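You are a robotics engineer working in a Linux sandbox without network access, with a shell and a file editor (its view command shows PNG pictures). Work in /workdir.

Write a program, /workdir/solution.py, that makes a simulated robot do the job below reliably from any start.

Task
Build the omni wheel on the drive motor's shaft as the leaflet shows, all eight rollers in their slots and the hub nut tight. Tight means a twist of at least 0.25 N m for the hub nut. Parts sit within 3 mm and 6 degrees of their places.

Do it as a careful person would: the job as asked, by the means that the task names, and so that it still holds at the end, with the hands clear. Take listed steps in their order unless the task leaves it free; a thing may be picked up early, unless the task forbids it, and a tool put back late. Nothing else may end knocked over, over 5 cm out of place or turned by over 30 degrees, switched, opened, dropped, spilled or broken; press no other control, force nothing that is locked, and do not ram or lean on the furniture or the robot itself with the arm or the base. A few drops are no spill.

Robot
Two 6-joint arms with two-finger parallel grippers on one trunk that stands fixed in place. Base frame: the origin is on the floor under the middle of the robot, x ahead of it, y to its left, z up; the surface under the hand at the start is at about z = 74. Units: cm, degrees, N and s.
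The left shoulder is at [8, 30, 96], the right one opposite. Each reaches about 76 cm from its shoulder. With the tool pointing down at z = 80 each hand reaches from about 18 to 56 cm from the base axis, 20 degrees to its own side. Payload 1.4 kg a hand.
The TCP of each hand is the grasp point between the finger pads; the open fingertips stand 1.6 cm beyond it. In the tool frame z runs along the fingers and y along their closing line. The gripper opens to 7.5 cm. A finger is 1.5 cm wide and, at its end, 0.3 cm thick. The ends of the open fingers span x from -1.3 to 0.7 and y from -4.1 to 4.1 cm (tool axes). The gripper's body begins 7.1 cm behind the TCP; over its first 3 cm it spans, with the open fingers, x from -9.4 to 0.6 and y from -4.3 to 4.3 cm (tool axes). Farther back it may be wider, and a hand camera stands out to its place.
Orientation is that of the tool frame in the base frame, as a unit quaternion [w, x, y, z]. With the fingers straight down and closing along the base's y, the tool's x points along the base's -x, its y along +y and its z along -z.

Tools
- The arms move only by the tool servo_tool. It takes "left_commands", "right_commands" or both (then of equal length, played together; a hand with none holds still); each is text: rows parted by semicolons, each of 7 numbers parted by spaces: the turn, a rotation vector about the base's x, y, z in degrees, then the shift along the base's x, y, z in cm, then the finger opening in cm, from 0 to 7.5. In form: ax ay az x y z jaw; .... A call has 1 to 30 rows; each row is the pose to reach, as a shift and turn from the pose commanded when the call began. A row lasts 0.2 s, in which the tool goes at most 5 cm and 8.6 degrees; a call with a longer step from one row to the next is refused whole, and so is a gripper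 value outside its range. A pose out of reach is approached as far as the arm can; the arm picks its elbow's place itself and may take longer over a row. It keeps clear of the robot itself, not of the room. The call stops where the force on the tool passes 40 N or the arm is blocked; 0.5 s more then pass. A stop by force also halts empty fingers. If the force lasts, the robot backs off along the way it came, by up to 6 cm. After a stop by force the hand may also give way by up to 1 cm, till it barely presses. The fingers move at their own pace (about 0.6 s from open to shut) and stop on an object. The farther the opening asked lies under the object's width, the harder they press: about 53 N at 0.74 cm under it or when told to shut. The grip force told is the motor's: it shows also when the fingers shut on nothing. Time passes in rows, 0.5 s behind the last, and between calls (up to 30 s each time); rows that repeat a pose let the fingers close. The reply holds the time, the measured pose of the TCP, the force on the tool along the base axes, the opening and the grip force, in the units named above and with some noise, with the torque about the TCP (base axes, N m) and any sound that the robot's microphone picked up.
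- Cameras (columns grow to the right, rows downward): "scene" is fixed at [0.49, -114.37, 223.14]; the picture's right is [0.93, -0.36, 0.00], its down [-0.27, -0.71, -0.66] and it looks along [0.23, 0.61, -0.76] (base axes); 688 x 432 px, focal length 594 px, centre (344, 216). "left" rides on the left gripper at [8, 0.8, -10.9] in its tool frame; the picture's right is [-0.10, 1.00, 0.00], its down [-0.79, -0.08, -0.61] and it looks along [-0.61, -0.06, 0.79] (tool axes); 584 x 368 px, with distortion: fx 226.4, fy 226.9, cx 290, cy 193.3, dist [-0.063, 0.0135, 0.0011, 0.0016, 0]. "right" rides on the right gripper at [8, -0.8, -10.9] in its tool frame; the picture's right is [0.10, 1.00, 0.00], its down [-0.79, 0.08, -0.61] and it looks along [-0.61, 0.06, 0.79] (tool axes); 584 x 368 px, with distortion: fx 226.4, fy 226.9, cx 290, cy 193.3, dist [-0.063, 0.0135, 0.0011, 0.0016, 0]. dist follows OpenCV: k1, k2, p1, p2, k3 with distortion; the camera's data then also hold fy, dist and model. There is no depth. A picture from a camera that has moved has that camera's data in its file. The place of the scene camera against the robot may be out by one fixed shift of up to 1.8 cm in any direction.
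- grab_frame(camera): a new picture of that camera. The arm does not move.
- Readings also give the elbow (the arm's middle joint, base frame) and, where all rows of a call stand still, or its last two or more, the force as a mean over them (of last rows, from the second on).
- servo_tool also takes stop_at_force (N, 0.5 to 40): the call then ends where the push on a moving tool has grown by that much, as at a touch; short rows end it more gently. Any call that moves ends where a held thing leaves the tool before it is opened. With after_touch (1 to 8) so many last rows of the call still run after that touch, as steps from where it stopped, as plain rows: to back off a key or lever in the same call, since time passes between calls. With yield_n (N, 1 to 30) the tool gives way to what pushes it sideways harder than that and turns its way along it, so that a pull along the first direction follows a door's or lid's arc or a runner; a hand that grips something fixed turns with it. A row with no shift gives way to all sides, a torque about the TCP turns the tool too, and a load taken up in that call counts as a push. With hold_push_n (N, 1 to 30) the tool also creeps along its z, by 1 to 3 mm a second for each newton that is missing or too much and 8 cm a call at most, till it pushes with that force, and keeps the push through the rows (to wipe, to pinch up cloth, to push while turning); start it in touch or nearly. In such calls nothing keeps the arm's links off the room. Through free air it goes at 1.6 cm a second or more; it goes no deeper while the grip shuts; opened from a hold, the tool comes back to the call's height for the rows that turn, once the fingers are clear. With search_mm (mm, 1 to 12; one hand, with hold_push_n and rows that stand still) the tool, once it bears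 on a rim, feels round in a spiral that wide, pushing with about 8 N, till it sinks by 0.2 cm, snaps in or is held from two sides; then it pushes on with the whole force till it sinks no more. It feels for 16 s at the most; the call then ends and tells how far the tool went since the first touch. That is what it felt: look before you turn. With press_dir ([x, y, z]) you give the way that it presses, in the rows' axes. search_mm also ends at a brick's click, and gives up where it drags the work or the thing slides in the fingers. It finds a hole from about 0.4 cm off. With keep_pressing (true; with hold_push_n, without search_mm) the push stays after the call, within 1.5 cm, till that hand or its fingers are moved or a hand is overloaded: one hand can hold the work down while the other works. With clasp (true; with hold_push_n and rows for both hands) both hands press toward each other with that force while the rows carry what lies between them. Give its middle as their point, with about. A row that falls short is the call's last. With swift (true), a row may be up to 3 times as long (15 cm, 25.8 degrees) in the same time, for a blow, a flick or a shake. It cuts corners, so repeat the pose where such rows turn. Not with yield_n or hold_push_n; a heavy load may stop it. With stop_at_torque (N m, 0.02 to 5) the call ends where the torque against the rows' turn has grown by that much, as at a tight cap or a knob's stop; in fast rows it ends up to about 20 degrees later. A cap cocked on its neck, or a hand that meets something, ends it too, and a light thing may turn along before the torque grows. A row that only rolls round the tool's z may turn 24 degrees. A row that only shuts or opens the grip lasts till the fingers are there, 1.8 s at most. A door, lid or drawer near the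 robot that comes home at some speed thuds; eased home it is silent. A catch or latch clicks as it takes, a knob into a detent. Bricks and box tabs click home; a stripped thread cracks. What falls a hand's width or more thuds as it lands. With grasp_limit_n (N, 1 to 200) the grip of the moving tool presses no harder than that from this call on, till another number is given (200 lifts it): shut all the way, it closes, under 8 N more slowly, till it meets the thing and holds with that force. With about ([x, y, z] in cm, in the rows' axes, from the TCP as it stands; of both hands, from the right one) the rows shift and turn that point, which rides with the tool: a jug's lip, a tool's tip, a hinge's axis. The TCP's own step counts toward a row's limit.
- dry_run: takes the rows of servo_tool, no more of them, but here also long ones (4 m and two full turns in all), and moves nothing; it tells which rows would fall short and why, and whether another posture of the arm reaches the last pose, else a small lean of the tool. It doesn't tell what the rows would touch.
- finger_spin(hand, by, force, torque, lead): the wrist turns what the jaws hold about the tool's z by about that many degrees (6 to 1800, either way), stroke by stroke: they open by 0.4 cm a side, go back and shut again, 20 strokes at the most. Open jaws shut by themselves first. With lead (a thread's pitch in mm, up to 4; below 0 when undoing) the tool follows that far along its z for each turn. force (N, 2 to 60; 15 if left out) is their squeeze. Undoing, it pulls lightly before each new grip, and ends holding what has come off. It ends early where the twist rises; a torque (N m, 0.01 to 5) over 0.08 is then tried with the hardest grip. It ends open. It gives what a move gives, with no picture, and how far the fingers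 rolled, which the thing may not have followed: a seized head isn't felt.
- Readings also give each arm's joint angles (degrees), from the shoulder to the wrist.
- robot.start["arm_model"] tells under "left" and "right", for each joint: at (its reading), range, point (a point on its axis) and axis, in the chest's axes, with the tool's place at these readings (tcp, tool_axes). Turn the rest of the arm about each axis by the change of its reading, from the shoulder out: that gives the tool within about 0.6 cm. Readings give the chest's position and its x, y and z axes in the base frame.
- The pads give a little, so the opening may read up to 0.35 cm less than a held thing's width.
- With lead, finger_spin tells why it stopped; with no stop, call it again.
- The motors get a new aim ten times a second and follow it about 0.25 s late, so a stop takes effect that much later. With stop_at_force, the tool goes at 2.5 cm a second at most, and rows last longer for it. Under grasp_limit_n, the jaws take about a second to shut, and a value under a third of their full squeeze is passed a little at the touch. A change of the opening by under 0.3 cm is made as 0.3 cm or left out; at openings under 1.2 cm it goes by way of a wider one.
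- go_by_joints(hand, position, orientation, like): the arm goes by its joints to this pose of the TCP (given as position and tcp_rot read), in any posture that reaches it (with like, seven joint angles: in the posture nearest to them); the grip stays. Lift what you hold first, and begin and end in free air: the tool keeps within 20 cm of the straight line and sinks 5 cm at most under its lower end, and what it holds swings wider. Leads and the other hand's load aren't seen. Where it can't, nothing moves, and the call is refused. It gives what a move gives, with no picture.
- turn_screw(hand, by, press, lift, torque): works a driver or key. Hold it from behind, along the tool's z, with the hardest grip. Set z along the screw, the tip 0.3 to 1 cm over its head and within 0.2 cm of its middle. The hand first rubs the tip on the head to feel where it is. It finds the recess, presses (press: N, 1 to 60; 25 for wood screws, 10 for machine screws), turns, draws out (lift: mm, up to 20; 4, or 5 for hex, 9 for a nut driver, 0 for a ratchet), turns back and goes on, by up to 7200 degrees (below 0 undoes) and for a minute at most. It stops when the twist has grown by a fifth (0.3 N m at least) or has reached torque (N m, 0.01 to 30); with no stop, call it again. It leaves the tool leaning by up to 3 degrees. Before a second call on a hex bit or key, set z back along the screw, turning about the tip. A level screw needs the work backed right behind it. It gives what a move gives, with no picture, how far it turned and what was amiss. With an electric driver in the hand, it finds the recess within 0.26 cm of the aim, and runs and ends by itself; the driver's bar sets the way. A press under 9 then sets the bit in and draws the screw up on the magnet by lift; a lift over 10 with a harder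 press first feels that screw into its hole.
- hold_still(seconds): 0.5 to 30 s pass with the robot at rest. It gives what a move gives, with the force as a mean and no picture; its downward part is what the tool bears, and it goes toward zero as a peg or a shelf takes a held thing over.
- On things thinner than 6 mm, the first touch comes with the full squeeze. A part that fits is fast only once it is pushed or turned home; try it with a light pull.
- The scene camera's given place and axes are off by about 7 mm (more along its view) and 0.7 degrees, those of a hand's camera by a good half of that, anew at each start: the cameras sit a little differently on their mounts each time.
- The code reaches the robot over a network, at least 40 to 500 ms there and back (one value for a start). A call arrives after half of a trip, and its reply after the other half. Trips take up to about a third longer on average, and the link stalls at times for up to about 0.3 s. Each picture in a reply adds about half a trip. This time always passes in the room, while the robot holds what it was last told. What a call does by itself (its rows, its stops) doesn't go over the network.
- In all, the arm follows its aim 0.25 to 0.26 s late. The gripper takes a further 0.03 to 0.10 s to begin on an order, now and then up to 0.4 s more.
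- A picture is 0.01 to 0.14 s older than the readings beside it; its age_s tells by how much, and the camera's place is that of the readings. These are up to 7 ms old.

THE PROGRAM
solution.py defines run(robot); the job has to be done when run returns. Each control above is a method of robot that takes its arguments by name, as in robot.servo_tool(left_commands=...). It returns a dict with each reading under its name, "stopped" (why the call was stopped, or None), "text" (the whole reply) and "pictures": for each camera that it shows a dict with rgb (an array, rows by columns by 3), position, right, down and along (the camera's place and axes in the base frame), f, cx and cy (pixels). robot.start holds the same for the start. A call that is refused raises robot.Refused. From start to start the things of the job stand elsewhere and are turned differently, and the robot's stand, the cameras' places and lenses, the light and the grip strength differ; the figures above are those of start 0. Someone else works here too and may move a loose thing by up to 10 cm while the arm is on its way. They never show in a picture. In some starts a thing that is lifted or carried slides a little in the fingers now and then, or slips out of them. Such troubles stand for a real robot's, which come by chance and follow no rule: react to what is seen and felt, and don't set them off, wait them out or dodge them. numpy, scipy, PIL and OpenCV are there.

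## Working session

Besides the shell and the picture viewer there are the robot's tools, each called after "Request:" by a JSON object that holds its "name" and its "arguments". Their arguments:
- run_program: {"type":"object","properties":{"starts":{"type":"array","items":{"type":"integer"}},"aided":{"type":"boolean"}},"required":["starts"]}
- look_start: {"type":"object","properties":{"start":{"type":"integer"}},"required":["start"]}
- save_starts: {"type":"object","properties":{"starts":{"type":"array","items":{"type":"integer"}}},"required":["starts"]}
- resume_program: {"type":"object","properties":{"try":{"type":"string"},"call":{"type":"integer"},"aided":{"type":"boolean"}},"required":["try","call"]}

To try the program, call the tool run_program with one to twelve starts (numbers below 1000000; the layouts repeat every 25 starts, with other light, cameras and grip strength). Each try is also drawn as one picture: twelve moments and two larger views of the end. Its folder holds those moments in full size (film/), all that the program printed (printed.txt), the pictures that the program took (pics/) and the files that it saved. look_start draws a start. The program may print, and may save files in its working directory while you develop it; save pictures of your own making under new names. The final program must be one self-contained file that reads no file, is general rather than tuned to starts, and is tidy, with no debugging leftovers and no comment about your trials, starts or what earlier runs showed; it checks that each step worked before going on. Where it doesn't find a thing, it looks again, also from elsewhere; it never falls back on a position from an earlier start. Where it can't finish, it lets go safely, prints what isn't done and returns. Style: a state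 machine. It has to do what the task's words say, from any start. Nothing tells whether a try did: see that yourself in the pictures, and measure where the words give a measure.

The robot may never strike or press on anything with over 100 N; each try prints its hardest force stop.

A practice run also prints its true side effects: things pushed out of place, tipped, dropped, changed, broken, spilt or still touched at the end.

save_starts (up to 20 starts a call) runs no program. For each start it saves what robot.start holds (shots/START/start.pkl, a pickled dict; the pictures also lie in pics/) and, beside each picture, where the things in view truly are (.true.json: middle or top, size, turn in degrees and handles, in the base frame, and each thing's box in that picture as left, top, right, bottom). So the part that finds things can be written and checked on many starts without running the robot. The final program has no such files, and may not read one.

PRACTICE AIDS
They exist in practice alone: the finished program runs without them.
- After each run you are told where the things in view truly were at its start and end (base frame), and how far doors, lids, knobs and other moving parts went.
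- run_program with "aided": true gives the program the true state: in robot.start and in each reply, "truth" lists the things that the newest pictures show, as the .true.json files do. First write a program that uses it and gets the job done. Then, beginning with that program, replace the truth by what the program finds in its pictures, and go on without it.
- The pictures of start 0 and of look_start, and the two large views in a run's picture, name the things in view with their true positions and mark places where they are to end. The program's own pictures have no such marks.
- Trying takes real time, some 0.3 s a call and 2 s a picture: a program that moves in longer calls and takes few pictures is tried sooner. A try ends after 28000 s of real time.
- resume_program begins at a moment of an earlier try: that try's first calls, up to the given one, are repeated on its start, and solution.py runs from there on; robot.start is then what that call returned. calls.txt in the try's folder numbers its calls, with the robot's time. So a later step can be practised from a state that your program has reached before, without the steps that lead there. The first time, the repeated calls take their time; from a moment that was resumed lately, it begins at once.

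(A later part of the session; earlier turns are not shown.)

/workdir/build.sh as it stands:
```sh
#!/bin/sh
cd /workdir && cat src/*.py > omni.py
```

```bash
cd /workdir; cat src/f_plan.py
```

```text
# ---------------------------------------------------------------- planning

def hand_points():
    """Points of the hand: x, y, z, the finger they move with, and the clearance they need."""
    points = []
    for z in (1.6, 1.25, 0.9, 0.5, 0.1, -0.35, -0.8, -1.5, -2.2, -3.0, -3.8, -4.6, -5.3):
        back, front, thickness = (np.interp(-z, -FINGER_SECTIONS[:, 0], FINGER_SECTIONS[:, k]) for k in (1, 2, 3))
        for x, y, side in product(np.linspace(back, front, 6), (0, thickness), (1, -1)):
            points.append((x, side * y, z, side, 0.06 + 0.06 * (1.6 - z)))
    points += [(x, y, -7.2, 0, 1.0) for x in np.linspace(-9, 0.6, 7) for y in np.linspace(-6, 6, 9)]
    points += [(8.8, 0, -11.9, 0, 2.8), (5.5, 0, -14, 0, 2.0), (-4.4, 0, -13, 0, 5.0), (-4.4, 0, -17, 0, 5.0)]
    return np.array(points)


HAND = hand_points()
STAND = Thing(Shape('stand', [(box(-20, 17, -50, 50, 80, 91), DARK)]), np.eye(4))    # with room to see past it


def clearance(poses, opening, obstacles, most, load=None):
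    """How much more room than it needs the hand has at each pose, up to most."""
    points, needs = HAND[:, :3] + HAND[:, 3:4] * [0, opening / 2, 0], HAND[:, 4]
    if load:
        extra = carry(load.grip, load.shape.edges[::max(1, len(load.shape.edges) // 250), :3])
        points, needs = np.vstack([points, extra]), np.r_[needs, np.zeros(len(extra))]
    points, needs = carry(poses, points).reshape(-1, 3), np.tile(needs, len(poses))
    room = np.minimum(points[:, 2] - TABLE - needs, most)
    for thing in [STAND, *obstacles]:
        if (norm(poses[:, :3, 3] - thing.place) < thing.shape.radius + 23).any():
            room = np.minimum(room, thing.shape.distance(carry(inv(thing.pose), points), needs + most) - needs)
    return room.reshape(len(poses), -1).min(1)


def backed_off(poses, distance):
    """Tool poses drawn back as nearly upward as the fingers can slide off what is between them."""
    closing = poses[..., :3, 1]
    way = unit(UP - closing * closing[..., 2:])
    return shift(*np.moveaxis(way * distance, -1, 0)) @ poses


def pinch(lean, height, inset):
    """Tool pose that pinches a part's axis at a height, the inset from the fingertips, leaning along its x."""
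    return shift(0, 0, height) @ rot(1, -lean) @ DOWN @ shift(0.025 + 0.354 * inset, 0, inset - 1.6)


def tip_inset(lean, depth):
    """The inset at which the leaning fingertips end the given depth under the pinch."""
    s, c = np.sin(np.radians(lean)), np.cos(np.radians(lean))
    return (depth - 0.66 * np.abs(s)) / (c + 0.354 * s)


def nut_grip(lean):
    return pinch(lean, 1.15, tip_inset(lean, 0.8))


@dataclass(eq=False)
class Handling:
    """How a kind of part is held and seated. Heights count from its seat.

    The fits are closer than the arm can aim. So a part is set down slanted and a little aside,
    dragged till its low edge catches, and only then levelled and pressed home.
    """
    width: float              # between the fingers
    opening: float            # of the jaws on their way to it
    release: float            # of the jaws on letting go
    grips: np.ndarray         # tool poses in the part's frame
    grip_costs: np.ndarray
    turns: np.ndarray         # turns of the part that make no difference
    hover: float              # above this height it moves freely
    entry: float              # at this height the close fit begins
    home: float               # below this height it is seated
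    slopes: np.ndarray        # the sides that may be slanted down
    slant: float
    aside: float              # along the slope
    drag: float               # the force that takes it back from there
    weight: float             # the force that keeps it down meanwhile
    sink: float               # how far it then goes in before it is levelled
    push: float               # the force that presses it home
    rest: float = 0.0         # at this height it is let go
    turn_costs: object = 0.0

    def rate(self, arm, pose, grips, obstacles, opening, rise):
        """For each grip, the cost of holding a part at this pose in the best way, and the turn that takes."""
        tools = pose @ self.turns[None] @ grips[:, None]
        room = np.minimum(arm.room(arm.joints(tools)), arm.room(arm.joints(shift(0, 0, rise) @ tools)))
        cost = np.where(room > 1.5, np.maximum(12 - room, 0) ** 2 / 50 + self.turn_costs, np.inf)
        free = np.full(cost.shape, 0.2)
        for distance in (0.1, 1.0, 2.5):
            alive = np.isfinite(cost) & (free > -0.3)
            if alive.any():
                poses = backed_off(tools[alive], distance)
                free[alive] = np.minimum(free[alive], clearance(poses, opening, obstacles, 0.2))
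        cost += np.where(free > -0.3, 40 * (0.2 - free) ** 2, np.inf)
        return cost.min(1), self.turns[cost.argmin(1)]

    def rate_taking(self, arm, part, bench):
        obstacles = bench.things() if part.shape in (HALF, COVER) else bench.things(part)
        return self.rate(arm, part.pose, self.grips, obstacles, self.opening, 2.5)

    def rate_seating(self, arm, parts, seat, grips, bench):
        pose = bench.seat_pose(seat)
        itself = [Thing(parts[0].shape, pose)] if parts[0].shape in (HALF, COVER) else []
        return self.rate(arm, pose, grips, bench.things(*parts) + itself, self.release, self.hover)

    def is_home(self, offset):
        return norm(offset[:2]) < 0.35 and -0.5 < offset[2] < self.home


LEANS = np.arange(-10.0, 51.0, 5.0)
LEAN_COSTS = ((LEANS - 16) / 18) ** 2
ROLLS = np.arange(-36.0, 37.0, 3.0)
QUARTERS = rot(2, 90.0 * np.arange(4))
DIAGONALS = unit(np.array([(1, 1, 0), (1, -1, 0), (-1, 1, 0), (-1, -1, 0)], float))
HANDLING = {
    HALF: Handling(
        width=2.55, opening=4.2, release=3.8, turns=QUARTERS,
        grips=pinch(LEANS, 2.1, tip_inset(LEANS, 0.78)), grip_costs=LEAN_COSTS,
        hover=STUD_TOP - COLLAR + 0.7, entry=SQUARE_TOP - COLLAR, home=0.45,
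        slopes=DIAGONALS, slant=5, aside=0.3, drag=3, weight=1.5, sink=0.4, push=6),
    ROLLER: Handling(
        width=2.45, opening=3.6, release=3.15,
        turns=np.vstack([rot(0, ROLLS), rot(2, 180.0) @ rot(0, ROLLS)]), turn_costs=np.tile((ROLLS / 16) ** 2, 2),
        grips=np.vstack([pinch(LEANS, 0, 0.8), pinch(LEANS, 0, 0.55)]), grip_costs=np.r_[LEAN_COSTS, LEAN_COSTS + 1],
        hover=2.6, entry=1.37, home=0.25,
        slopes=np.array([(1.0, 0, 0), (-1, 0, 0)]), slant=7, aside=-0.25, drag=3, weight=0.5,
        sink=0.9, push=2.5),
    COVER: Handling(
        width=5.1, opening=6.6, release=6.2, turns=QUARTERS,
        grips=np.vstack([rot(2, turn) @ pinch(LEANS, 1.3, tip_inset(LEANS, 0.62)) for turn in (0.0, 45.0)]),
        grip_costs=np.tile(LEAN_COSTS, 2), hover=STUD_TOP - COLLAR - HUB + 1.3, entry=BOSS_TOP - HUB, home=0.25,
        slopes=DIAGONALS, slant=5, aside=0.45, drag=3, weight=1.5, sink=0.4, push=6),
    NUT: Handling(
        width=4.65, opening=6.4, release=6.4, turns=rot(2, 30.0 * np.arange(12)),
        grips=nut_grip(LEANS), grip_costs=LEAN_COSTS,
        hover=3.4, entry=STUD_TOP - COLLAR - HUB - COVER_HEIGHT, rest=0.8, home=1.2,
        slopes=DIAGONALS, slant=9, aside=0.25, drag=2.5, weight=3, sink=0.4, push=4.5),
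}

STEEP = np.array([40.0, 45.0, 50.0])     # an overturned part is taken at a steep lean, to leave room for turning it
BY_A_SPOKE = dict(
    width=0.6, opening=2.2, release=3.2, turns=rot(2, 45.0 * np.arange(8)), grip_costs=(50 - STEEP) / 5,
    grips=rot(2, 202.5) @ shift(-4.0) @ OVER @ pinch(STEEP, -0.4, tip_inset(STEEP, 0.95)))
OVERTURNED = {
    HALF: replace(HANDLING[HALF], **BY_A_SPOKE),
    COVER: replace(HANDLING[COVER], **BY_A_SPOKE),
    NUT: replace(HANDLING[NUT], grips=OVER @ pinch(STEEP, -0.8, tip_inset(STEEP, 0.75)), grip_costs=(50 - STEEP) / 5),
}


def handling(part):
    return (OVERTURNED if part.overturned else HANDLING)[part.shape]


class Job:
    """One part's way into a seat, or onto the table if the seat is None: the arm and how it takes hold."""

    def __init__(self, cost, arm, part, seat, grip, turn):
        self.cost, self.arm, self.part, self.seat, self.grip = cost, arm, part, seat, grip
        self.handling = handling(part)
        self.turn_from, self.turn_to = turn, np.eye(4)
        self.slope = np.zeros(3)

    @property
    def grasp(self):
        return self.part.pose @ self.turn_from @ self.grip


def plan_job(bench, arms, last_arm, failures):
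    """The next job: the hardest of those that the next step takes, as its neighbours would make it harder."""
    seats = bench.next_seats()
    parts = [part for part in bench.loose if part.shape is SEATS[seats[0]][0]]
    parts = [part for part in parts if part.place[2] > TABLE + 5] or parts      # what lies on the wheel goes first
    way, jobs, relays = handling(parts[0]), {}, {}
    whims = np.random.default_rng(sum(failures.values())).random(len(way.grips))       # a new try takes a new grip
    for arm in arms:
        seatings = [way.rate_seating(arm, parts, seat, way.grips, bench)[0] + 2 * failures[arm.name, seat]
                    for seat in seats]
        for i, part in enumerate(parts):
            takings, turns = way.rate_taking(arm, part, bench)
            for j, (seat, seating) in enumerate([*zip(seats, seatings), (None, 0)]):
                costs = takings + seating + way.grip_costs + min(failures[arm.name, seat], 2) * whims
                k = costs.argmin()
                best, key = (jobs, (i, j)) if seat else (relays, i)
                if key not in best or costs[k] < best[key].cost:
                    best[key] = Job(costs[k], arm, part, seat, way.grips[k], turns[k])
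    costs = np.minimum([[jobs[i, j].cost for j in range(len(seats))] for i in range(len(parts))], 100)
    pairs = list(zip(*linear_sum_assignment(costs)))
    direct = [jobs[pair] for pair in pairs if np.isfinite(jobs[pair].cost)]
    if direct:
        return max(direct, key=lambda job: min(job.cost, 5) + 1.5 * (job.arm is last_arm))
    return min((relays[i] for i, _ in pairs), key=lambda job: job.cost)


def plan_stroke(arms, seat_pose):
    """The arm and the tool poses, from the nut, of the longest clockwise stroke."""
    best = (-np.inf, None, None)
    for arm, lean in product(arms, np.arange(0.0, 41.0, 5.0)):
        tools = rot(2, np.arange(360, -360, -6.4)) @ nut_grip(lean)
        room = arm.room(arm.joints(shift(0, 0, [[0], [3.5]]) @ seat_pose @ tools)).min(0)
        for first, end in np.flatnonzero(np.diff(np.r_[0, room > 4, 0])).reshape(-1, 2):
            count = min(end - first, 29)
            first += (end - first - count) // 2
            merit = count - abs(lean - 10) / 5 + min(room[first:first + count].min(), 12) / 6
            if count > 5 and merit > best[0]:
                best = (merit, arm, tools[first:first + count])
    if best[1] is None:
        raise Setback('no arm can turn the nut')
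    return best[1:]


def raised(arm, q, height):
    """Joints that lift the tool to a height, drawing it in and leaning it only as far as need be."""
    T = arm.true_pose(q)
    if T[2, 3] >= height:
        return q
    plane = shift(*T[:3, 3]) @ rot(2, q[0])
    pull, lean = np.array(sorted(product(range(0, 21, 2), range(0, 41, 5)), key=lambda c: 2 * c[0] + c[1]), float).T
    options = arm.joints(plane @ shift(-pull, 0, height - T[2, 3]) @ rot(1, -lean) @ inv(plane) @ T)
    return options[np.argmax(np.minimum(arm.room(options), 3))]


def route(arm, goal, obstacles):
    """Waypoints of the lowest way to the goal joints that keeps well clear of things, if need be after a sidestep."""
    best = (-np.inf, None)
    sidesteps = arm.joints(shift(*carry(rot(2, 45.0 * np.arange(8)), [4, 0, 1]).T) @ arm.pose)
    starts = [arm.q, *sidesteps[arm.room(sidesteps) > 0]]
    for start, height in product(starts, TABLE + np.array([8, 11, 15, 17.5, 20] + [26] * (not arm.held))):
        waypoints = [start, raised(arm, start, height), raised(arm, goal, height), goal]
        legs = zip([arm.q] + waypoints, waypoints)
        poses = arm.true_pose(np.array([q for leg in legs for q in arm.between(*leg, 1.2)]))
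        free = clearance(poses, max(arm.width, arm.jaw), obstacles, 2.0, arm.held)
        ends = np.minimum(norm(poses[:, :3, 3] - poses[0, :3, 3]) + 2 * free[0],
                          norm(poses[:, :3, 3] - poses[-1, :3, 3]) + 2 * free[-1])
        spare = (free - np.minimum(0.5 * ends - 0.5, 1.8)).min()
        if spare >= 0:
            return waypoints
        if spare > best[0] + 0.15:
            best = (spare, waypoints)
    return best[1]


def station(arm, bearing, reach, height, lean):
    """Joints that put the tool at a bearing (outward) and a reach from the arm's base."""
    at = shift(*arm.base[:2]) @ rot(2, 1.0 * bearing * arm.side) @ shift(reach, 0, height)
    return arm.joints(at @ rot(1, -1.0 * lean) @ DOWN)


def viewpoint(arm, target, obstacles, distance, side=0.0, slant=30.0, roll=0.0):
    """Joints from which the camera sees the target, about as asked: how far, from which side and how steeply."""
    offsets = np.array(list(product((0, -4, 4, 8, 13), range(-60, 61, 15), (0, -10, 10, 20, 30), (0, -20, 20))), float)
    far, turn, lean, twist = (offsets + [distance, side, slant, roll]).T
    bearing = np.degrees(np.arctan2(*(target - arm.base)[1::-1]))
    camera = shift(*target) @ rot(2, bearing + turn) @ rot(1, -lean) @ rot(2, twist) @ shift(0, 0, far)
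    tools = camera @ rot(1, 17.0) @ DOWN @ shift(*-arm.mount[:3, 3])
    q = arm.joints(tools)
    cost = ((offsets / [4, 25, 12, 25]) ** 2).sum(1) + np.where((arm.room(q) > 3) & (tools[:, 0, 3] < 64), 0, np.inf)
    order = np.argsort(cost)[:min(40, np.isfinite(cost).sum())]
    clear = order[clearance(tools[order], 7.5, obstacles, 2.5, arm.held) > 2] if len(order) else order
    return q[clear[0]] if len(clear) else None
```

```bash
cd /workdir; cat src/g_task.py
```

```text
# ---------------------------------------------------------------- the job

PARK = (45, 25, 100, 0)                                                            # bearing, reach, height, lean
SURVEY = [(15, 26, 100, 0), (-35, 26, 100, 0), (-25, 38, 98, 5), (8, 38, 98, 5)]
MORE_STATIONS = [(35, 36, 98, 10), (-5, 48, 96, 25), (-32, 50, 96, 30), (-55, 34, 98, 10)]
MOTOR_VIEWS = [(26, -50, 25, -30), (22, -20, 45, 0), (26, 10, 20, 0), (22, 40, 40, 20), (26, 60, 25, 30)]
WHEEL_VIEWS = [(18, 0, 20, 0), (18, 45, 35, 0), (18, -45, 35, 0)]                  # distance, side, slant, roll
MOST_SETBACKS = 20
THREAD_PITCH = 0.125
TIGHT = 0.7         # N m as read, which leaves room for the wrist's friction over the 0.25 N m asked


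class Builder:
    """The state machine. Each state is a method that returns the next state.

    survey, then for each part: choose > fetch > carry > seat > release; then reach_nut > stroke > firm_up.
    inspect comes before the cover and at the end. A setback leads to recover, and from there through
    put_down or search back to choose.
    """

    def __init__(self, robot):
        self.robot, self.bench = robot, Bench()
        self.arms = [Arm(robot, 'left'), Arm(robot, 'right')]
        self.arm, self.job = self.arms[0], None      # the arm at work, and its job
        self.setbacks, self.failures = 0, Counter()
        self.inspected = self.tight = False
        self.stroke_poses, self.turned = None, 0.0

    def run(self, state=None):
        state = state or self.survey
        while state and self.setbacks < MOST_SETBACKS + 4:
            try:
                state = state()
            except (Setback, self.robot.Refused, np.linalg.LinAlgError) as trouble:
                print('Setback:', trouble)
                self.setbacks += 1
                state = self.recover
        undone = ['the %s is not in place' % seat for seat in SEATS if seat not in self.bench.mounted]
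        undone += [] if self.tight else ['the nut is not tight']
        print('Not done: ' + '; '.join(undone) if undone else 'The wheel is built and its nut is tight.')

    # ---- moving about and looking

    def park(self, arm):
        goal = station(arm, *PARK)
        if np.abs(arm.q - goal).max() > 6:
            arm.sweep(route(arm, goal, self.bench.things()), rest=0)

    def travel(self, arm, goal):
        """Takes an arm to the goal joints, after the other arm has made way."""
        if arm is not self.arm:
            self.park(self.arm)
        self.arm = arm
        arm.sweep(route(arm, goal, self.bench.things()))

    def look(self):
        view = self.arm.snap()
        if self.arm.held:
            self.bench.see_held(view)
        return view

    def views_of(self, target, angles, arms=None):
        """Pictures of a place from the given angles, by the nearer arm first."""
        for arm in arms or sorted(self.arms, key=lambda arm: norm(target - arm.base) - 10 * (arm is self.arm)):
            for distance, side, slant, roll in angles:
                goal = viewpoint(arm, target, self.bench.things(), distance, side + self.variation(), slant, roll)
                if goal is not None:
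                    self.travel(arm, goal)
                    yield arm.snap()

    def views_from(self, arm, stations):
        for k, (bearing, *rest) in enumerate(stations):
            arm.jaw = 7.5 - 1.5 * (k % 2)       # the fingers, at two openings, tell where the camera sits
            self.travel(arm, station(arm, bearing + self.variation(), *rest))
            yield arm.snap()

    def variation(self):
        """Degrees by which the viewpoints change after each setback."""
        return 12 * np.sin(2.4 * self.setbacks)

    # ---- states: finding things

    def survey(self):
        """Looks over the bench with both hands, which also calibrates the arms."""
        def sight(views, shapes, sigma=spread(5, 2)):
            return [fit for view in views for shape in shapes for fit in sightings(view, new_group(shape), [], sigma)]

        views, large = [], (MOTOR, HALF, COVER, CRADLE)
        for arm in self.arms:
            arm.sweep([raised(arm, arm.q, 98.0), station(arm, *PARK)], rest=0)
        for arm in self.arms:
            own = list(self.views_from(arm, SURVEY + MORE_STATIONS * (self.setbacks > 0)))
            arm.calibrate_camera(own)
            views += own
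        fits = sight(views, large)
        self.bench.map_out(self.arms, views, fits)
        close = list(self.views_of(self.bench.motor.place + 3 * UP, MOTOR_VIEWS, self.arms[::-1]))
        fits, views = fits + sight(close, large), views + close
        self.bench.map_out(self.arms, views, fits)
        self.bench.map_out(self.arms, views, fits + sight(views, [NUT], spread([1, 1, 8], 0.3)))
        return self.choose

    def search(self):
        """Looks for a missing thing: first where it was last, then round the motor and over the whole bench."""
        bench, group = self.bench, self.bench.missing[0]
        rounds = [self.views_of(np.r_[group[0].place[:2], TABLE], [(32, 0, 25, 0), (26, 45, 35, 0)]),
                  *(self.views_from(arm, SURVEY + MORE_STATIONS) for arm in self.arms),
                  self.views_of(bench.motor.place + 3 * UP, MOTOR_VIEWS)]
        for view in (view for views in rounds for view in views):
            for fit in bench.spot(view, group)[:2]:
                fit.adopt(group)
                if self.confirm(group):
                    bench.add(bench.missing.pop(0))
                    return self.choose
        raise Setback('the %s is not to be seen' % group[0].shape.name)

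    def confirm(self, group):
        """Takes a closer look at what seems to be a missing thing; tells whether it is."""
        first = group[0]
        if first.shape is ROLLER:
            first.pose = unrolled(first.pose)
        for view in islice(self.views_of(first.place, [(21, 0, 30, 0), (21, 40, 35, 0)]), 2):
            if self.bench.see_loose(view, group):
                if first.shape in OVERTURNED:
                    self.bench.see_side(view, first)
                return True
        return False

    def inspect(self):
        """Looks at the wheel from several sides till every mounted part has been seen in its seat."""
        bench = self.bench
        doubtful = {seat: [] for seat in bench.mounted}
        for view in self.views_of(bench.seat_pose('cover')[:3, 3], WHEEL_VIEWS):
            bench.see_wheel(view)
            for seat in list(doubtful):
                doubtful[seat].append(bench.see_mounted(view, seat))
                if self.is_seated(seat, doubtful[seat][-1]):
                    del doubtful[seat]
            if not doubtful:
                break
        for seat, fits in doubtful.items():
            if any(fit.seen > 12 for fit in fits):
                return self.take_back(seat, max(fits, key=lambda fit: fit.evidence))
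        self.inspected = True
        return self.choose

    def is_seated(self, seat, fit):
        offset = self.bench.offset(seat, fit.pose)
        home = offset[2] < 0.3 if seat == 'nut' and self.tight else HANDLING[fit.shape].is_home(offset)
        return fit.quality > GOOD_FIT and fit.seen > 8 and home

    def take_back(self, seat, fit):
        """Gives up a mounted part that is not in its seat, so that it is mounted anew."""
        bench = self.bench
        if 'nut' in bench.mounted and (seat != 'nut' or self.turned > 0):
            print('The %s does not sit right, and the nut is already on.' % seat)
            self.setbacks = MOST_SETBACKS
            del bench.mounted[seat]
            return self.finish
        if fit.quality > GOOD_FIT:
            fit.adopt(fit.group)
            bench.add([bench.mounted.pop(seat)])
        else:
            bench.lose(fit.group)
        raise Setback('the %s is not in its seat' % seat)

    # ---- states: mounting a part

    def choose(self):
        bench, self.job = self.bench, None
        seats = bench.next_seats()
        if self.setbacks >= MOST_SETBACKS:
            return self.finish
        if bench.missing:
            return self.search
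        if not self.inspected and (seats == ['cover'] or self.tight):
            return self.inspect
        if not seats:
            return self.finish if self.tight else self.reach_nut
        self.job = plan_job(bench, self.arms, self.arm, self.failures)
        if not np.isfinite(self.job.cost):
            part = self.job.part
            bench.lose(bench.group(part))
            raise Setback('no hand can get at the %s' % part.shape.name)
        self.setbacks += self.job.seat is None
        return self.fetch

    def fetch(self):
        """Closes in on the part, looking again at each step, and lifts it."""
        job, bench = self.job, self.bench
        arm, part, group, planned = job.arm, job.part, bench.group(job.part), job.part.pose
        arm.jaw = job.handling.opening
        self.travel(arm, raised(arm, arm.joints(backed_off(job.grasp, 2.5)), job.grasp[2, 3] + 5))
        for distance in (2.5, 0.0):
            view = self.look()
            if part.place[2] > TABLE + 5:
                bench.see_wheel(view)
            if not bench.see_loose(view, group):
                bench.lose(group)
                raise Setback('the %s is not where it was' % group[0].shape.name)
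            moved = gap(part.pose, planned)
            if norm(moved[3:]) > 1.2 or (norm(moved[:3]) > 8 and part.shape is not NUT):
                raise Setback('the %s has moved' % group[0].shape.name)
            arm.glide(backed_off(job.grasp, distance))
        arm.trim(np.zeros(3), job.grasp[:3, 3], 0.12, 0.1)
        arm.shut()
        if abs(arm.width - job.handling.width) > 0.4:
            part.cradle = None
            bench.lose([part])
            raise Setback('the fingers missed the %s' % part.shape.name)
        grip = inv(job.grip)
        grip[[0, 2], 3] = (inv(arm.pose) @ part.pose)[[0, 2], 3]
        arm.hold(part, grip)
        self.lift()
        self.look()
        return self.carry if job.seat else self.tip_over if part.overturned else self.put_down

    def lift(self):
        """Takes the tool straight up from what it works at, with a held part clear of the shaft."""
        part, rise = self.arm.held, 2.5
        if part and norm(part.place[:2] - self.bench.motor.place[:2]) < 1.5:
            rise = max(rise, TABLE + STUD_TOP + 0.7 - part.place[2])
        self.arm.glide(self.arm.true_pose(raised(self.arm, self.arm.q, self.arm.pose[2, 3] + rise)))

    def over_seat(self, height, slant=0.0, aside=0.0, twist=0.0):
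        """The tool pose that holds the part at a height over its seat, slanted down its slope and set aside."""
        job = self.job
        step = np.r_[np.cross(UP, job.slope) * slant + UP * twist, job.slope * aside + UP * height]
        return nudge(self.bench.seat_pose(job.seat) @ job.turn_to, step) @ inv(job.part.grip)

    def poised(self, attempt=0):
        """The tool pose from which the part is set down; later attempts scatter round the first."""
        way = self.job.handling
        scatter = rot(2, 137.0 * attempt)[:3, 0] * 0.15 * (attempt > 1)
        return self.arm.swung_up(shift(*scatter) @ self.over_seat(way.entry, way.slant, way.aside), 0.65)

    def carry(self):
        """Brings the part over its seat, in the way that suits how it lies in the fingers."""
        job, bench = self.job, self.bench
        arm, way = job.arm, job.handling
        (cost,), (job.turn_to,) = way.rate_seating(arm, [job.part], job.seat, inv(job.part.grip)[None], bench)
        if not np.isfinite(cost):
            raise Setback('the %s cannot be seated as it is held' % job.part.shape.name)
        above = self.over_seat(way.hover)
        self.travel(arm, raised(arm, arm.joints(above), above[2, 3] + 1))
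        if not bench.see_wheel(self.look()):
            raise Setback('the wheel is not to be seen')
        if job.part.shape is HALF:
            self.align(lambda: self.over_seat(way.hover))
        return self.seat

    def align(self, target):
        """Brings the tool by sight to the pose that target gives after each look."""
        arm, part = self.arm, self.job.part
        arm.glide(target())
        for _ in range(3):
            self.bench.see_wheel(self.look())
            tool = target()
            miss = gap(tool @ part.grip, part.pose)
            if norm(miss[3:5]) < 0.15 and abs(miss[5]) < 0.3 and norm(miss[:3]) < 1.5:
                return
            if norm(miss[3:]) > 0.4 or norm(miss[:3]) > 1.2:
                arm.glide(tool)
            arm.trim(part.grip[:3, 3], (tool @ part.grip)[:3, 3], 0.1, 0.2)

    def pick_slope(self, attempt):
        """Takes in turn the two slopes that start nearest the middle of the seat and within reach."""
        job = self.job
        slopes, costs = job.handling.slopes @ self.bench.seat_pose(job.seat)[:3, :3].T, []
        for job.slope in slopes:
            tool = self.poised()
            off_centre = norm(self.bench.offset(job.seat, tool @ job.part.grip)[:2])
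            costs.append(off_centre + max(4 - job.arm.room(job.arm.joints(tool)), 0))
        best = [k for k in np.argsort(costs)[:2] if costs[k] < min(costs) + 1.5]
        job.slope = slopes[best[attempt % len(best)]]

    def seat(self):
        job = self.job
        arm, way = job.arm, job.handling
        for attempt in range(6):
            self.pick_slope(attempt)
            self.align(lambda: self.poised(attempt))
            if self.enter() and self.press_home():
                return self.release
            arm.relax()
            arm.glide(shift(0, 0, way.entry + 0.65 - self.bench.offset(job.seat, job.part.pose)[2]) @ arm.pose)
        self.inspected = False
        raise Setback('the %s does not go into its seat' % job.part.shape.name)

    def enter(self):
        """Sets the part down slanted and drags it till it catches; tells whether it then sank."""
        job = self.job
        arm, way, middle = job.arm, job.handling, job.part.grip[:3, 3]
        drag = -np.sign(way.aside) * way.drag * job.slope
        arm.dip(middle, self.bench.seat_pose(job.seat)[2, 3] + way.entry - 0.1, 1.0)
        arm.bear(middle, [(self.over_seat(way.entry - 0.1, way.slant), drag - way.weight * UP),
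                          (self.over_seat(way.entry - way.sink, way.slant), 0.3 * drag - 0.6 * way.push * UP),
                          (self.over_seat(way.entry - way.sink, way.slant / 2), 0.3 * drag - 0.6 * way.push * UP)])
        return self.bench.offset(job.seat, job.part.pose)[2] < way.entry - 0.7 * way.sink

    def press_home(self):
        """Levels the part and presses it down, working it to and fro; tells whether it was seen at home."""
        job = self.job
        way, sideways = job.handling, np.zeros(3)
        for k, twist in enumerate((0, 2, -2, 0)):
            job.arm.bear(job.part.grip[:3, 3], [(self.over_seat(way.rest, twist=twist), sideways - way.push * UP)])
            seen = self.bench.see_wheel(self.look())
            offset = self.bench.offset(job.seat, job.part.pose)
            if seen and way.is_home(offset - 0.06 * k * UP):      # the last of the way it drops by itself
                return True
            if offset[2] > way.entry - 0.2 or norm(offset[:2]) > 0.8:
                break
            sideways = -unit(offset * [1, 1, 0]) * (1.2 + k) * (norm(offset[:2]) > 0.15)
        return False

    def release(self):
        """Lets the part go and looks whether it stays in its seat."""
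        job, bench = self.job, self.bench
        job.arm.let_go(job.handling.release)
        job.part.pose = shift(0, 0, job.handling.rest) @ bench.seat_pose(job.seat)
        bench.loose.remove(job.part)
        bench.mounted[job.seat] = job.part
        self.back_off()
        view = self.look()
        bench.see_wheel(view)
        return self.choose if self.is_seated(job.seat, bench.see_mounted(view, job.seat)) else self.inspect

    def back_off(self):
        """Draws the open fingers off a part."""
        tool = backed_off(self.arm.pose, 2.5)
        if self.arm.room(self.arm.joints(tool)) > 0:
            self.arm.glide(tool)
        else:
            self.lift()

    # ---- states: tightening the nut

    def reach_nut(self):
        arm, self.stroke_poses = plan_stroke(self.arms, self.bench.seat_pose('nut'))
        arm.jaw = HANDLING[NUT].opening
        self.travel(arm, arm.joints(shift(0, 0, 2.7) @ self.at_nut()[0]))
        self.see_nut()
        return self.stroke

    def at_nut(self):
        """The tool poses of a stroke, at the nut's present height."""
        height = self.bench.offset('nut', self.bench.mounted['nut'].pose)[2]
        return self.bench.seat_pose('nut') @ shift(0, 0, max(height, 0)) @ self.stroke_poses

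    def see_nut(self):
        view = self.look()
        if not self.bench.see_wheel(view):
            raise Setback('the wheel is not to be seen')
        fit = self.bench.see_mounted(view, 'nut')
        if fit.quality > GOOD_FIT:
            fit.adopt(fit.group)

    def grip_nut(self, force):
        arm, tool = self.arm, self.at_nut()[0]
        if norm(gap(tool, arm.pose)[3:]) > 0.5:
            arm.glide(tool)
        arm.trim(np.zeros(3), tool[:3, 3], 0.15, 0.15)
        arm.shut(force)
        if abs(arm.width - HANDLING[NUT].width) > 0.4:
            self.inspected = False
            raise Setback('the fingers missed the nut')

    def turn_back(self):
        """Opens the fingers and takes them back round the nut to the start of a stroke."""
        arm = self.arm
        arm.let_go(HANDLING[NUT].opening)
        joints = arm.joints(self.at_nut())
        arm.sweep(list(joints[:norm(joints - arm.q).argmin() + 1][::-1]), rest=2)
        self.see_nut()

    def stroke(self):
        """Runs the nut down by one stroke, with a light grip, till it bears."""
        arm, nut = self.arm, self.bench.mounted['nut']
        if self.turned > 3 * 360 * HANDLING[NUT].rest / THREAD_PITCH:
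            print('The nut does not draw down.')
            self.back_off()
            return self.finish
        self.grip_nut(12)
        joints, push = arm.joints(self.at_nut()), arm.give(np.zeros(3), -UP)
        free = arm.play([b + arm.lead(a, b) + push for a, b in zip(joints, joints[1:])], 2, stop_at_torque=0.25)
        turn = 6.4 * norm(joints - arm.q).argmin()
        nut.pose = nut.pose @ rot(2, -turn) @ shift(0, 0, -THREAD_PITCH * turn / 360)
        self.turned += turn + 10
        self.turn_back()
        return self.stroke if free else self.firm_up

    def firm_up(self):
        """Turns the nut on in small steps, with the full grip, till the twist is reached."""
        arm = self.arm
        self.grip_nut(200)
        joints = arm.joints(self.at_nut()[:10])
        for goal in [q for a, b in zip(joints, joints[1:]) for q in ((a + b) / 2, b)]:
            arm.play([goal + arm.lead(arm.q, goal)], 2)
            if arm.twist > TIGHT:
                self.tight, self.inspected = True, False
                arm.let_go(HANDLING[NUT].opening)
                self.back_off()
                return self.choose
        self.turn_back()
        return self.stroke

    # ---- states: getting out of trouble

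    def recover(self):
        """Takes the hand out of where a step failed."""
        arm, part = self.arm, self.arm.held
        if self.job:
            self.failures[arm.name, self.job.seat] += not arm.slipped
        if arm.slipped:
            self.bench.lose([part])
        if arm.jaw == 0 and (arm.slipped or not part):
            arm.let_go(min(arm.width + 0.8, 7.5))
        else:
            arm.relax()
        self.lift()
        if arm.held:
            return self.put_down
        if self.bench.motor is None:
            return self.survey if self.setbacks < 3 else self.finish
        return self.choose

    def bring_over(self, poses):
        """Carries the held part over the first pose that the arm can give it; returns the tool pose for that."""
        arm, part, way = self.arm, self.arm.held, self.job.handling
        for pose in poses:
            (cost,), (turn,) = way.rate(arm, pose, inv(part.grip)[None], self.bench.things(), way.opening, 2.5)
            if cost < 5:
                tool = pose @ turn @ inv(part.grip)
                self.travel(arm, arm.joints(shift(0, 0, 2.5) @ tool))
                return tool
        raise Setback('there is no place to put the %s' % part.shape.name)

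    def put_down(self):
        """Lays the held part on a free spot of the table, to be taken anew."""
        arm, part, bench = self.arm, self.arm.held, self.bench
        self.look()
        lying = shift(0, 0, part.shape.high[2]) @ OVER if part.overturned else np.eye(4)
        tool = self.bring_over(shift(*spot, part.table_height) @ rot(2, turn) @ lying
                               for spot in bench.free_spots(part.shape.radius) for turn in (0.0, 60.0, 120.0))
        arm.bear(part.grip[:3, 3], [(shift(0, 0, -0.7) @ tool, -UP)], stop_at_force=10)
        arm.let_go(self.job.handling.opening)
        part.pose = level(part.pose, part.table_height) @ lying
        self.back_off()
        if not bench.see_loose(self.look(), [part]):
            bench.lose([part])
        return self.choose

    def tip_over(self):
        """Stands an overturned part on its rim, well past upright, and lets it tip onto its right side."""
        arm, part, bench = self.arm, self.arm.held, self.bench
        rim, spots = part.shape.high[0], bench.free_spots(part.shape.radius + 2)
        options = product((0.5, 2.0, 3.5), (50.0, 58.0, 66.0), spots[:20], np.arange(0.0, 360, 30))
        arm.glide(self.bring_over(shift(*spot, TABLE + drop) @ rot(2, turn) @ rot(1, slant) @ shift(-rim)
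                                  for drop, slant, spot, turn in options))
        arm.let_go(self.job.handling.release)
        part.pose = level(part.pose, part.table_height)
        bench.lose([part])
        self.lift()
        return self.choose

    def finish(self):
        """Takes the hands clear."""
        for arm in sorted(self.arms, key=lambda arm: arm is not self.arm):
            self.park(arm)


def run(robot):
    Builder(robot).run()
```

```bash
cd /workdir; cat dev.py; cat dev_solution.py; cat tmp/o.py; cat tmp/ed.py; ls runs | tail -30
```

```text
"""logging wrapper around omni.py"""
import sys,os,pickle,time,traceback,json
sys.path.insert(0,'/workdir')
from dbg import *
LOG=open('dev.txt','w'); CALLS=[]; STATE={'n':0,'t':0,'truth':None,'last':{}}; STATS=Counter()
def log(*a): print(*a,file=LOG,flush=True)
def f2(v): return '['+' '.join('%.2f'%x for x in np.ravel(v))+']'
class Rec:
    def __init__(s,r): s.r=r; s.start=r.start; s.Refused=r.Refused; CALLS.append(('start',None,r.start))
    def __getattr__(s,name):
        def call(**kw):
            try: out=getattr(s.r,name)(**kw)
            except s.Refused as e: log('** REFUSED',STATE['n'],e); raise
            STATE['n']+=1; STATE['t']=out.get('time',STATE['t'])
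            if name!='grab_frame': STATE['last']=out
            CALLS.append((name,kw,{k:v for k,v in out.items()}))
            if out.get('stopped'): log('    !! stopped',STATE['n'],out['stopped'])
            for line in out.get('text','').split('\n'):
                if 'sound' in line.lower() or 'heard' in line.lower(): log('    !!',STATE['n'],line)
            if name=='grab_frame': STATE['truth']=out.get('truth')
            return out
        return call
B=[None]; VIEW=[None,[]]
def flush():
    v,fits=VIEW
    if v is not None: cv2.imwrite('v%04d.jpg'%v.n,draw(v,fits)[:600,:,::-1],[cv2.IMWRITE_JPEG_QUALITY,80])
    VIEW[:]=[None,[]]
def wrapm(cls,name,after,before=None):
    f=getattr(cls,name,None)
    if f is None: return
    def g(self,*a,**k):
        if before: before(self,*a,**k)
        r=f(self,*a,**k); after(self,r,*a,**k); return r
    g.__name__=name; setattr(cls,name,g)
def where(arm):
    b=B[0]; L=STATE['last']; s='f%s w%.2f tw%.2f'%(L.get(arm.name+'_wrist_force'),arm.width,arm.twist)
    if arm.held and b.job and b.job.seat:
        S=b.bench.seat_pose(b.job.seat); g=gap(arm.held.pose,S@b.job.turn_to)
        if norm(g[3:])<8: s='off%s rot%s '%(f2(g[3:]@S[:3,:3]),f2(g[:3]@S[:3,:3]))+s
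    return s
NAMES={ROLLER:'roller',HALF:'slotted wheel half',COVER:'wheel cover',NUT:'hub nut',CRADLE:'roller cradle'}
def snapped(arm,v):
    flush(); v.n=STATE['n']; VIEW[0]=v
    T=STATE['truth']; b=B[0]; bench=b.bench
    part,seat=(b.job.part,b.job.seat) if b.job else (bench.mounted.get('nut'),'nut')
    if T and part:
        T=T['things'] if isinstance(T,dict) else T
        H=[t for t in T if t['name']=='slotted wheel half']
        P=sorted([t for t in T if t['name']==NAMES[part.shape]],key=lambda t:norm(t['centre']-part.place))
        if P:
            s='   truth %s yaw %s tilt %s'%(P[0]['centre'],P[0]['yaw'],P[0]['tilt'])
            if H and 'half' in bench.mounted and seat:
                h=heading(bench.mounted['half'].pose)
                S=shift(*H[0]['centre'])@shift(0,0,-1.4)@rot(2,h+wrap(H[0]['yaw']-h,90))@SEATS[seat][1]
                o=carry(inv(S),P[0]['centre'])-[0,0,{ROLLER:0,COVER:.88,NUT:.88,HALF:1.4}[part.shape]]
                if norm(o)<8: s+=' off'+f2(o)
            log(s)
DEPTH=[0]
def logfit(f,view,group,extra=''):
    if view is VIEW[0] and f.quality>.2: VIEW[1].append(f)
    if B[0].bench.motor and STATE.get('state')!='survey': log('   fit',view.n,group[0].shape.name,'q%.2f n%.0f e%.0f b%.2f'%(f.quality,f.seen,f.evidence,f.bias),f2(gap(f.pose,group[0].pose)),extra)
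_bf=omni.best_fit
def bf(view,group,*a,**k):
    DEPTH[0]=0; f=_bf(view,group,*a,**k); logfit(f,view,group,'x%d'%DEPTH[0] if DEPTH[0]>1 else ''); return f
omni.best_fit=bf
def counted(*a,**k): DEPTH[0]+=1
wrapm(Fit,'__init__',counted)
wrapm(Arm,'snap',snapped)
for m in('dip','glide','trim','bear','relax','shut','let_go','sweep'): wrapm(Arm,m,lambda a,r,*x,m=m,**k:STATE.get('state')!='survey' and log('  ',m,STATE['n'],where(a)))
def chosen(b,r):
    j=b.job
    if j: log(' job',j.arm.name,j.part.shape.name,f2(j.part.place),'->',j.seat,'cost %.1f lean %.0f'%(j.cost,180-tilt(j.grip)),'roll %.0f'%tilt(j.turn_from))
wrapm(Builder,'choose',chosen)
def seen(b,r):
    log('   => seen',where(b.arm)) if b.arm.held else None
wrapm(Bench,'see_wheel',lambda s,r,v:seen(B[0],r))
def tally(name):
    def f(b,r,*a): STATS[b.job.part.shape.name.split()[-1],name,bool(r)]+=1; log('  ',name.upper(),r)
    return f
wrapm(Builder,'enter',tally('enter')); wrapm(Builder,'press_home',tally('press'))
wrapm(Builder,'is_seated',lambda b,r,seat,fit:log('   seated',seat,r,f2(b.bench.offset(seat,fit.pose)@b.bench.seat_pose(seat)[:3,:3])))
wrapm(Builder,'survey',lambda b,r:[log(' ',t.shape.name,f2(t.place),'%.1f'%heading(t.pose)) for t in b.bench.things() if t.shape is not ROLLER]+[log(' err',f2(a.error),f2((a.mount-a.given_mount)[:3,3])) for a in b.arms])
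def snapshot(b,name):
    for a in b.arms+[b]: a.robot=None
    names={id(v):k for k,v in vars(omni).items() if isinstance(v,Shape)}; names.update({id(h):('H',s.name) for s,h in HANDLING.items()}); names.update({id(h):('O',s.name) for s,h in OVERTURNED.items()})
    class P(pickle.Pickler):
        def persistent_id(s,o): return names.get(id(o))
    try: P(open('s%04d_%s.pkl'%(STATE['n'],name),'wb')).dump(vars(b))
    finally:
        for a in b.arms+[b]: a.robot=STATE['robot']
def restore(path,robot):
    class U(pickle.Unpickler):
        def persistent_load(s,k): return [h for sh,h in (HANDLING if k[0]=='H' else OVERTURNED).items() if sh.name==k[1]][0] if isinstance(k,tuple) else getattr(omni,k)
    b=Builder(robot) if robot else Builder.__new__(Builder); vars(b).update(U(open(path,'rb')).load())
    for a in b.arms+[b]: a.robot=robot
    return b
for m in('survey','choose','fetch','carry','seat','release','recover','search','reach_nut','stroke','firm_up','inspect','finish','put_down','tip_over','rake'):
    def before(b,*a,m=m):
        STATE['state']=m; log('%s @%d t=%.0f'%(m.upper(),STATE['n'],STATE['t']))
        if m in('choose','carry','seat','recover','firm_up'): snapshot(b,m)
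    wrapm(Builder,m,lambda *a:None,before)
_si=Setback.__init__
SEEN=[]
def si(s,*a):
    _si(s,*a); log('** SETBACK',STATE['n'],*a); print('@%d'%STATE['n'],end=' '); SEEN.append(a)
    if SEEN[-4:]==[a]*4 and 'slipped' not in a[0]: raise RuntimeError('repeats')
Setback.__init__=si
def run(robot,resume=None,body=None):
    r=STATE['robot']=Rec(robot); t=time.time()
    try:
        if resume:
            base=os.path.basename(resume); STATE['n']=int(base[1:5]); b=B[0]=restore(resume,None)
            for a in b.arms+[b]: a.robot=r
            if body: body(b)
            else: b.run(getattr(b,base[6:-4]))
        else:
            b=B[0]=Builder(r); b.run()
    except Exception: log(traceback.format_exc()); print(traceback.format_exc()[-600:])
    flush(); pickle.dump(CALLS,open('calls.pkl','wb'))
    s=' '.join('%s:%d/%d/%d'%(n,STATS[n,'enter',True]+STATS[n,'enter',False],STATS[n,'enter',True],STATS[n,'press',True]) for n in('half','roller','cover','nut'))
    log('STATS',s); print(s,'real %.0f s'%(time.time()-t))
    log('friction',[f2(a.friction) for a in b.arms],'sag',[f2(a.sag) for a in b.arms])
def drops(want,seed=0):
    """opens the fingers during carries; want(part name, drops so far of that part, rng) tells whether"""
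    orig=Arm.play; done=Counter(); rng=np.random.default_rng(seed)
    def play(arm,aims,rest=0,**o):
        if STATE.get('state')=='carry' and arm.held and len(aims)>4 and B[0].job is not STATE.get('job'):
            STATE['job']=B[0].job; part=arm.held
            if want(part.shape.name,done[id(part)],rng):
                done[id(part)]+=1; k=int(rng.integers(2,min(len(aims),20))); robot=arm.robot
                class R:
                    def servo_tool(s,**kw):
                        key=arm.name+'_commands'; rows=kw[key].split(';')
                        for j in range(len(rows)-6,len(rows)-4): rows[j]=rows[j].rsplit(' ',1)[0]+' %.2f'%min(arm.held_width+1.2,7.5)
                        log('** DROP',part.shape.name,f2(arm.true_pose(aims[k-2])[:3,3])); return robot.servo_tool(**{key:';'.join(rows)})
                arm.robot=R(); B[0].setbacks-=1
                try: return orig(arm,aims[:k+1],4)
                finally: arm.robot=robot
        return orig(arm,aims,rest,**o)
    Arm.play=play
import sys
sys.path.insert(0,'/workdir')
import dev
def run(robot): dev.run(robot)
import sys,glob; sys.path.insert(0,'/workdir')
import cv2
from sheet import sheet
ims=[];labels=[]
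for a in sys.argv[1:]:
    if '_' in a: run='/workdir/runs/'+a; continue
    ims.append(cv2.imread('%s/v%04d.jpg'%(run,int(a)))[...,::-1][:,200:1000]); labels.append(run[-9:]+' '+a)
sheet(ims,out='/workdir/tmp/m.png',cols=2 if len(ims)<5 else 3,scale=1 if len(ims)<3 else .75 if len(ims)<5 else .62,labels=labels)
def sub(path,*pairs):
    p='/workdir/src/'+path; s=open(p).read()
    for a,b in zip(pairs[::2],pairs[1::2]):
        if isinstance(a,tuple):
            assert s.count(a[0])==1,(s.count(a[0]),a[0]); i=s.index(a[0]); j=s.index(a[1],i); s=s[:i]+b+s[j:]
        else:
            assert s.count(a)==1,(s.count(a),a); s=s.replace(a,b)
    open(p,'w').write(s)
023_start6
024_start0
024_start1
024_start2
025_start0
026_start0
027_start0
028_start0
029_start0
030_start0
031_start0
032_start2
032_start3
032_start4
032_start8
033_start3
034_start10
035_start12
035_start14
035_start15
035_start19
035_start20
035_start21
035_start22
035_start24
036_start22
037_start0
037_start1
037_start5
037_start6
```

```bash
cd /workdir; ./build.sh; ls runs/037_start5/*.pkl | head -20; ls runs/037_start6/*.pkl | head -20; grep -n "SETBACK\|DROP" runs/037_start6/dev.txt | head; cat > solution.py <<'E'
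import sys
sys.path.insert(0,'/workdir')
import dev
from dev import *
def until(b, state, seat):
    state=getattr(b,state)
    while state and seat not in b.bench.mounted and b.setbacks<12:
        try: state=state()
        except Setback as t:
            print('Setback:',t); b.setbacks+=1; state=b.recover
def run(robot):
    dev.run(robot,'/workdir/runs/037_start5/s0072_choose.pkl',lambda b: until(b,'choose','half'))
E
```

```text
runs/037_start5/calls.pkl
runs/037_start5/s0040_choose.pkl
runs/037_start5/s0048_carry.pkl
runs/037_start5/s0049_recover.pkl
runs/037_start5/s0052_choose.pkl
runs/037_start5/s0056_choose.pkl
runs/037_start5/s0068_carry.pkl
runs/037_start5/s0069_recover.pkl
runs/037_start5/s0072_choose.pkl
runs/037_start5/s0076_choose.pkl
runs/037_start5/s0082_recover.pkl
runs/037_start5/s0085_choose.pkl
runs/037_start5/s0089_choose.pkl
runs/037_start5/s0095_recover.pkl
runs/037_start5/s0098_choose.pkl
runs/037_start5/s0102_choose.pkl
runs/037_start5/s0109_recover.pkl
runs/037_start5/s0112_choose.pkl
runs/037_start5/s0116_choose.pkl
runs/037_start5/s0122_recover.pkl
runs/037_start6/calls.pkl
runs/037_start6/s0040_choose.pkl
runs/037_start6/s0048_carry.pkl
runs/037_start6/s0049_recover.pkl
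runs/037_start6/s0052_choose.pkl
runs/037_start6/s0064_choose.pkl
runs/037_start6/s0073_recover.pkl
runs/037_start6/s0076_choose.pkl
runs/037_start6/s0082_choose.pkl
runs/037_start6/s0089_recover.pkl
runs/037_start6/s0092_choose.pkl
runs/037_start6/s0096_choose.pkl
runs/037_start6/s0106_recover.pkl
runs/037_start6/s0109_choose.pkl
runs/037_start6/s0113_choose.pkl
runs/037_start6/s0125_recover.pkl
runs/037_start6/s0128_choose.pkl
runs/037_start6/s0132_choose.pkl
runs/037_start6/s0142_recover.pkl
runs/037_start6/s0145_choose.pkl
26:** DROP slotted half [38.66 16.21 94.33]
27:** SETBACK 49 the slotted half slipped out of the fingers
55:** SETBACK 73 the fingers missed the slotted half
82:** SETBACK 89 the fingers missed the slotted half
107:** SETBACK 106 the fingers missed the slotted half
132:** SETBACK 125 the fingers missed the slotted half
157:** SETBACK 142 the fingers missed the slotted half
183:** SETBACK 163 the fingers missed the slotted half
208:** SETBACK 178 the fingers missed the slotted half
233:** SETBACK 193 the fingers missed the slotted half
```

Request:
{"name": "resume_program", "arguments": {"try": "037_start5", "call": 72, "aided": true}}

```text
start 5: the program ran to its end; ended at 390 s after 109 calls; force stops 0; side effects: none; picture: runs/038_start5/film.png
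truly, at the start (base frame, cm): slotted wheel half middle [52.2, 32.2, 75.4], turned 62.0 degrees; wheel cover middle [47.7, -2.1, 74.9], turned 111.0 degrees; roller middle [43.4, 47.1, 76.1], turned -67.0 degrees; roller middle [47.7, 48.9, 76.1], turned -67.0 degrees; roller middle [51.9, 50.7, 76.1], turned -67.0 degrees; roller middle [56.1, 52.5, 76.1], turned -67.0 degrees; roller middle [32.6, -24.8, 76.1], turned -89.0 degrees; roller middle [37.2, -24.7, 76.1], turned -89.0 degrees; roller middle [41.8, -24.6, 76.1], turned -89.0 degrees; roller middle [46.4, -24.5, 76.1], turned -89.0 degrees; hub nut middle [61.7, 4.7, 74.9], turned -139.0 degrees; roller cradle middle [39.6, -24.6, 75.1], turned -89.0 degrees; roller cradle middle [49.8, 49.8, 75.1], turned -67.0 degrees; link middle [39.0, -71.0, 75.9], turned -90.0 degrees; parts board middle [44.7, -71.0, 74.8], turned -90.0 degrees
truly, at the end (base frame, cm): slotted wheel half middle [49.5, 15.0, 83.2], turned 90.0 degrees; wheel cover middle [47.7, -2.1, 74.9], turned 111.0 degrees; roller middle [43.4, 47.1, 76.1], turned -67.0 degrees; roller middle [47.7, 48.9, 76.1], turned -67.0 degrees; roller middle [51.9, 50.7, 76.1], turned -67.0 degrees; roller middle [56.1, 52.5, 76.1], turned -67.0 degrees; roller middle [32.6, -24.8, 76.1], turned -89.0 degrees; roller middle [37.2, -24.7, 76.1], turned -89.0 degrees; roller middle [41.8, -24.6, 76.1], turned -89.0 degrees; roller middle [46.4, -24.5, 76.1], turned -89.0 degrees; hub nut middle [61.7, 4.7, 74.9], turned -139.0 degrees; wheel leaflet middle [79.1, 11.6, 87.3], turned -91.0 degrees; roller cradle middle [49.8, 49.8, 75.1], turned -67.0 degrees; link middle [39.0, -71.0, 75.9], turned -90.0 degrees; roller cradle middle [39.6, -24.6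, 75.1], turned -89.0 degrees; parts board middle [44.7, -71.0, 74.8], turned -90.0 degrees
@86 Setback: the left arm was stopped on its way
@107 Setback: the slotted half is not where it was
@147 Setback: the slotted half slipped out of the fingers
half:1/1/1 roller:0/0/0 cover:0/0/0 nut:0/0/0 real 76 s
```

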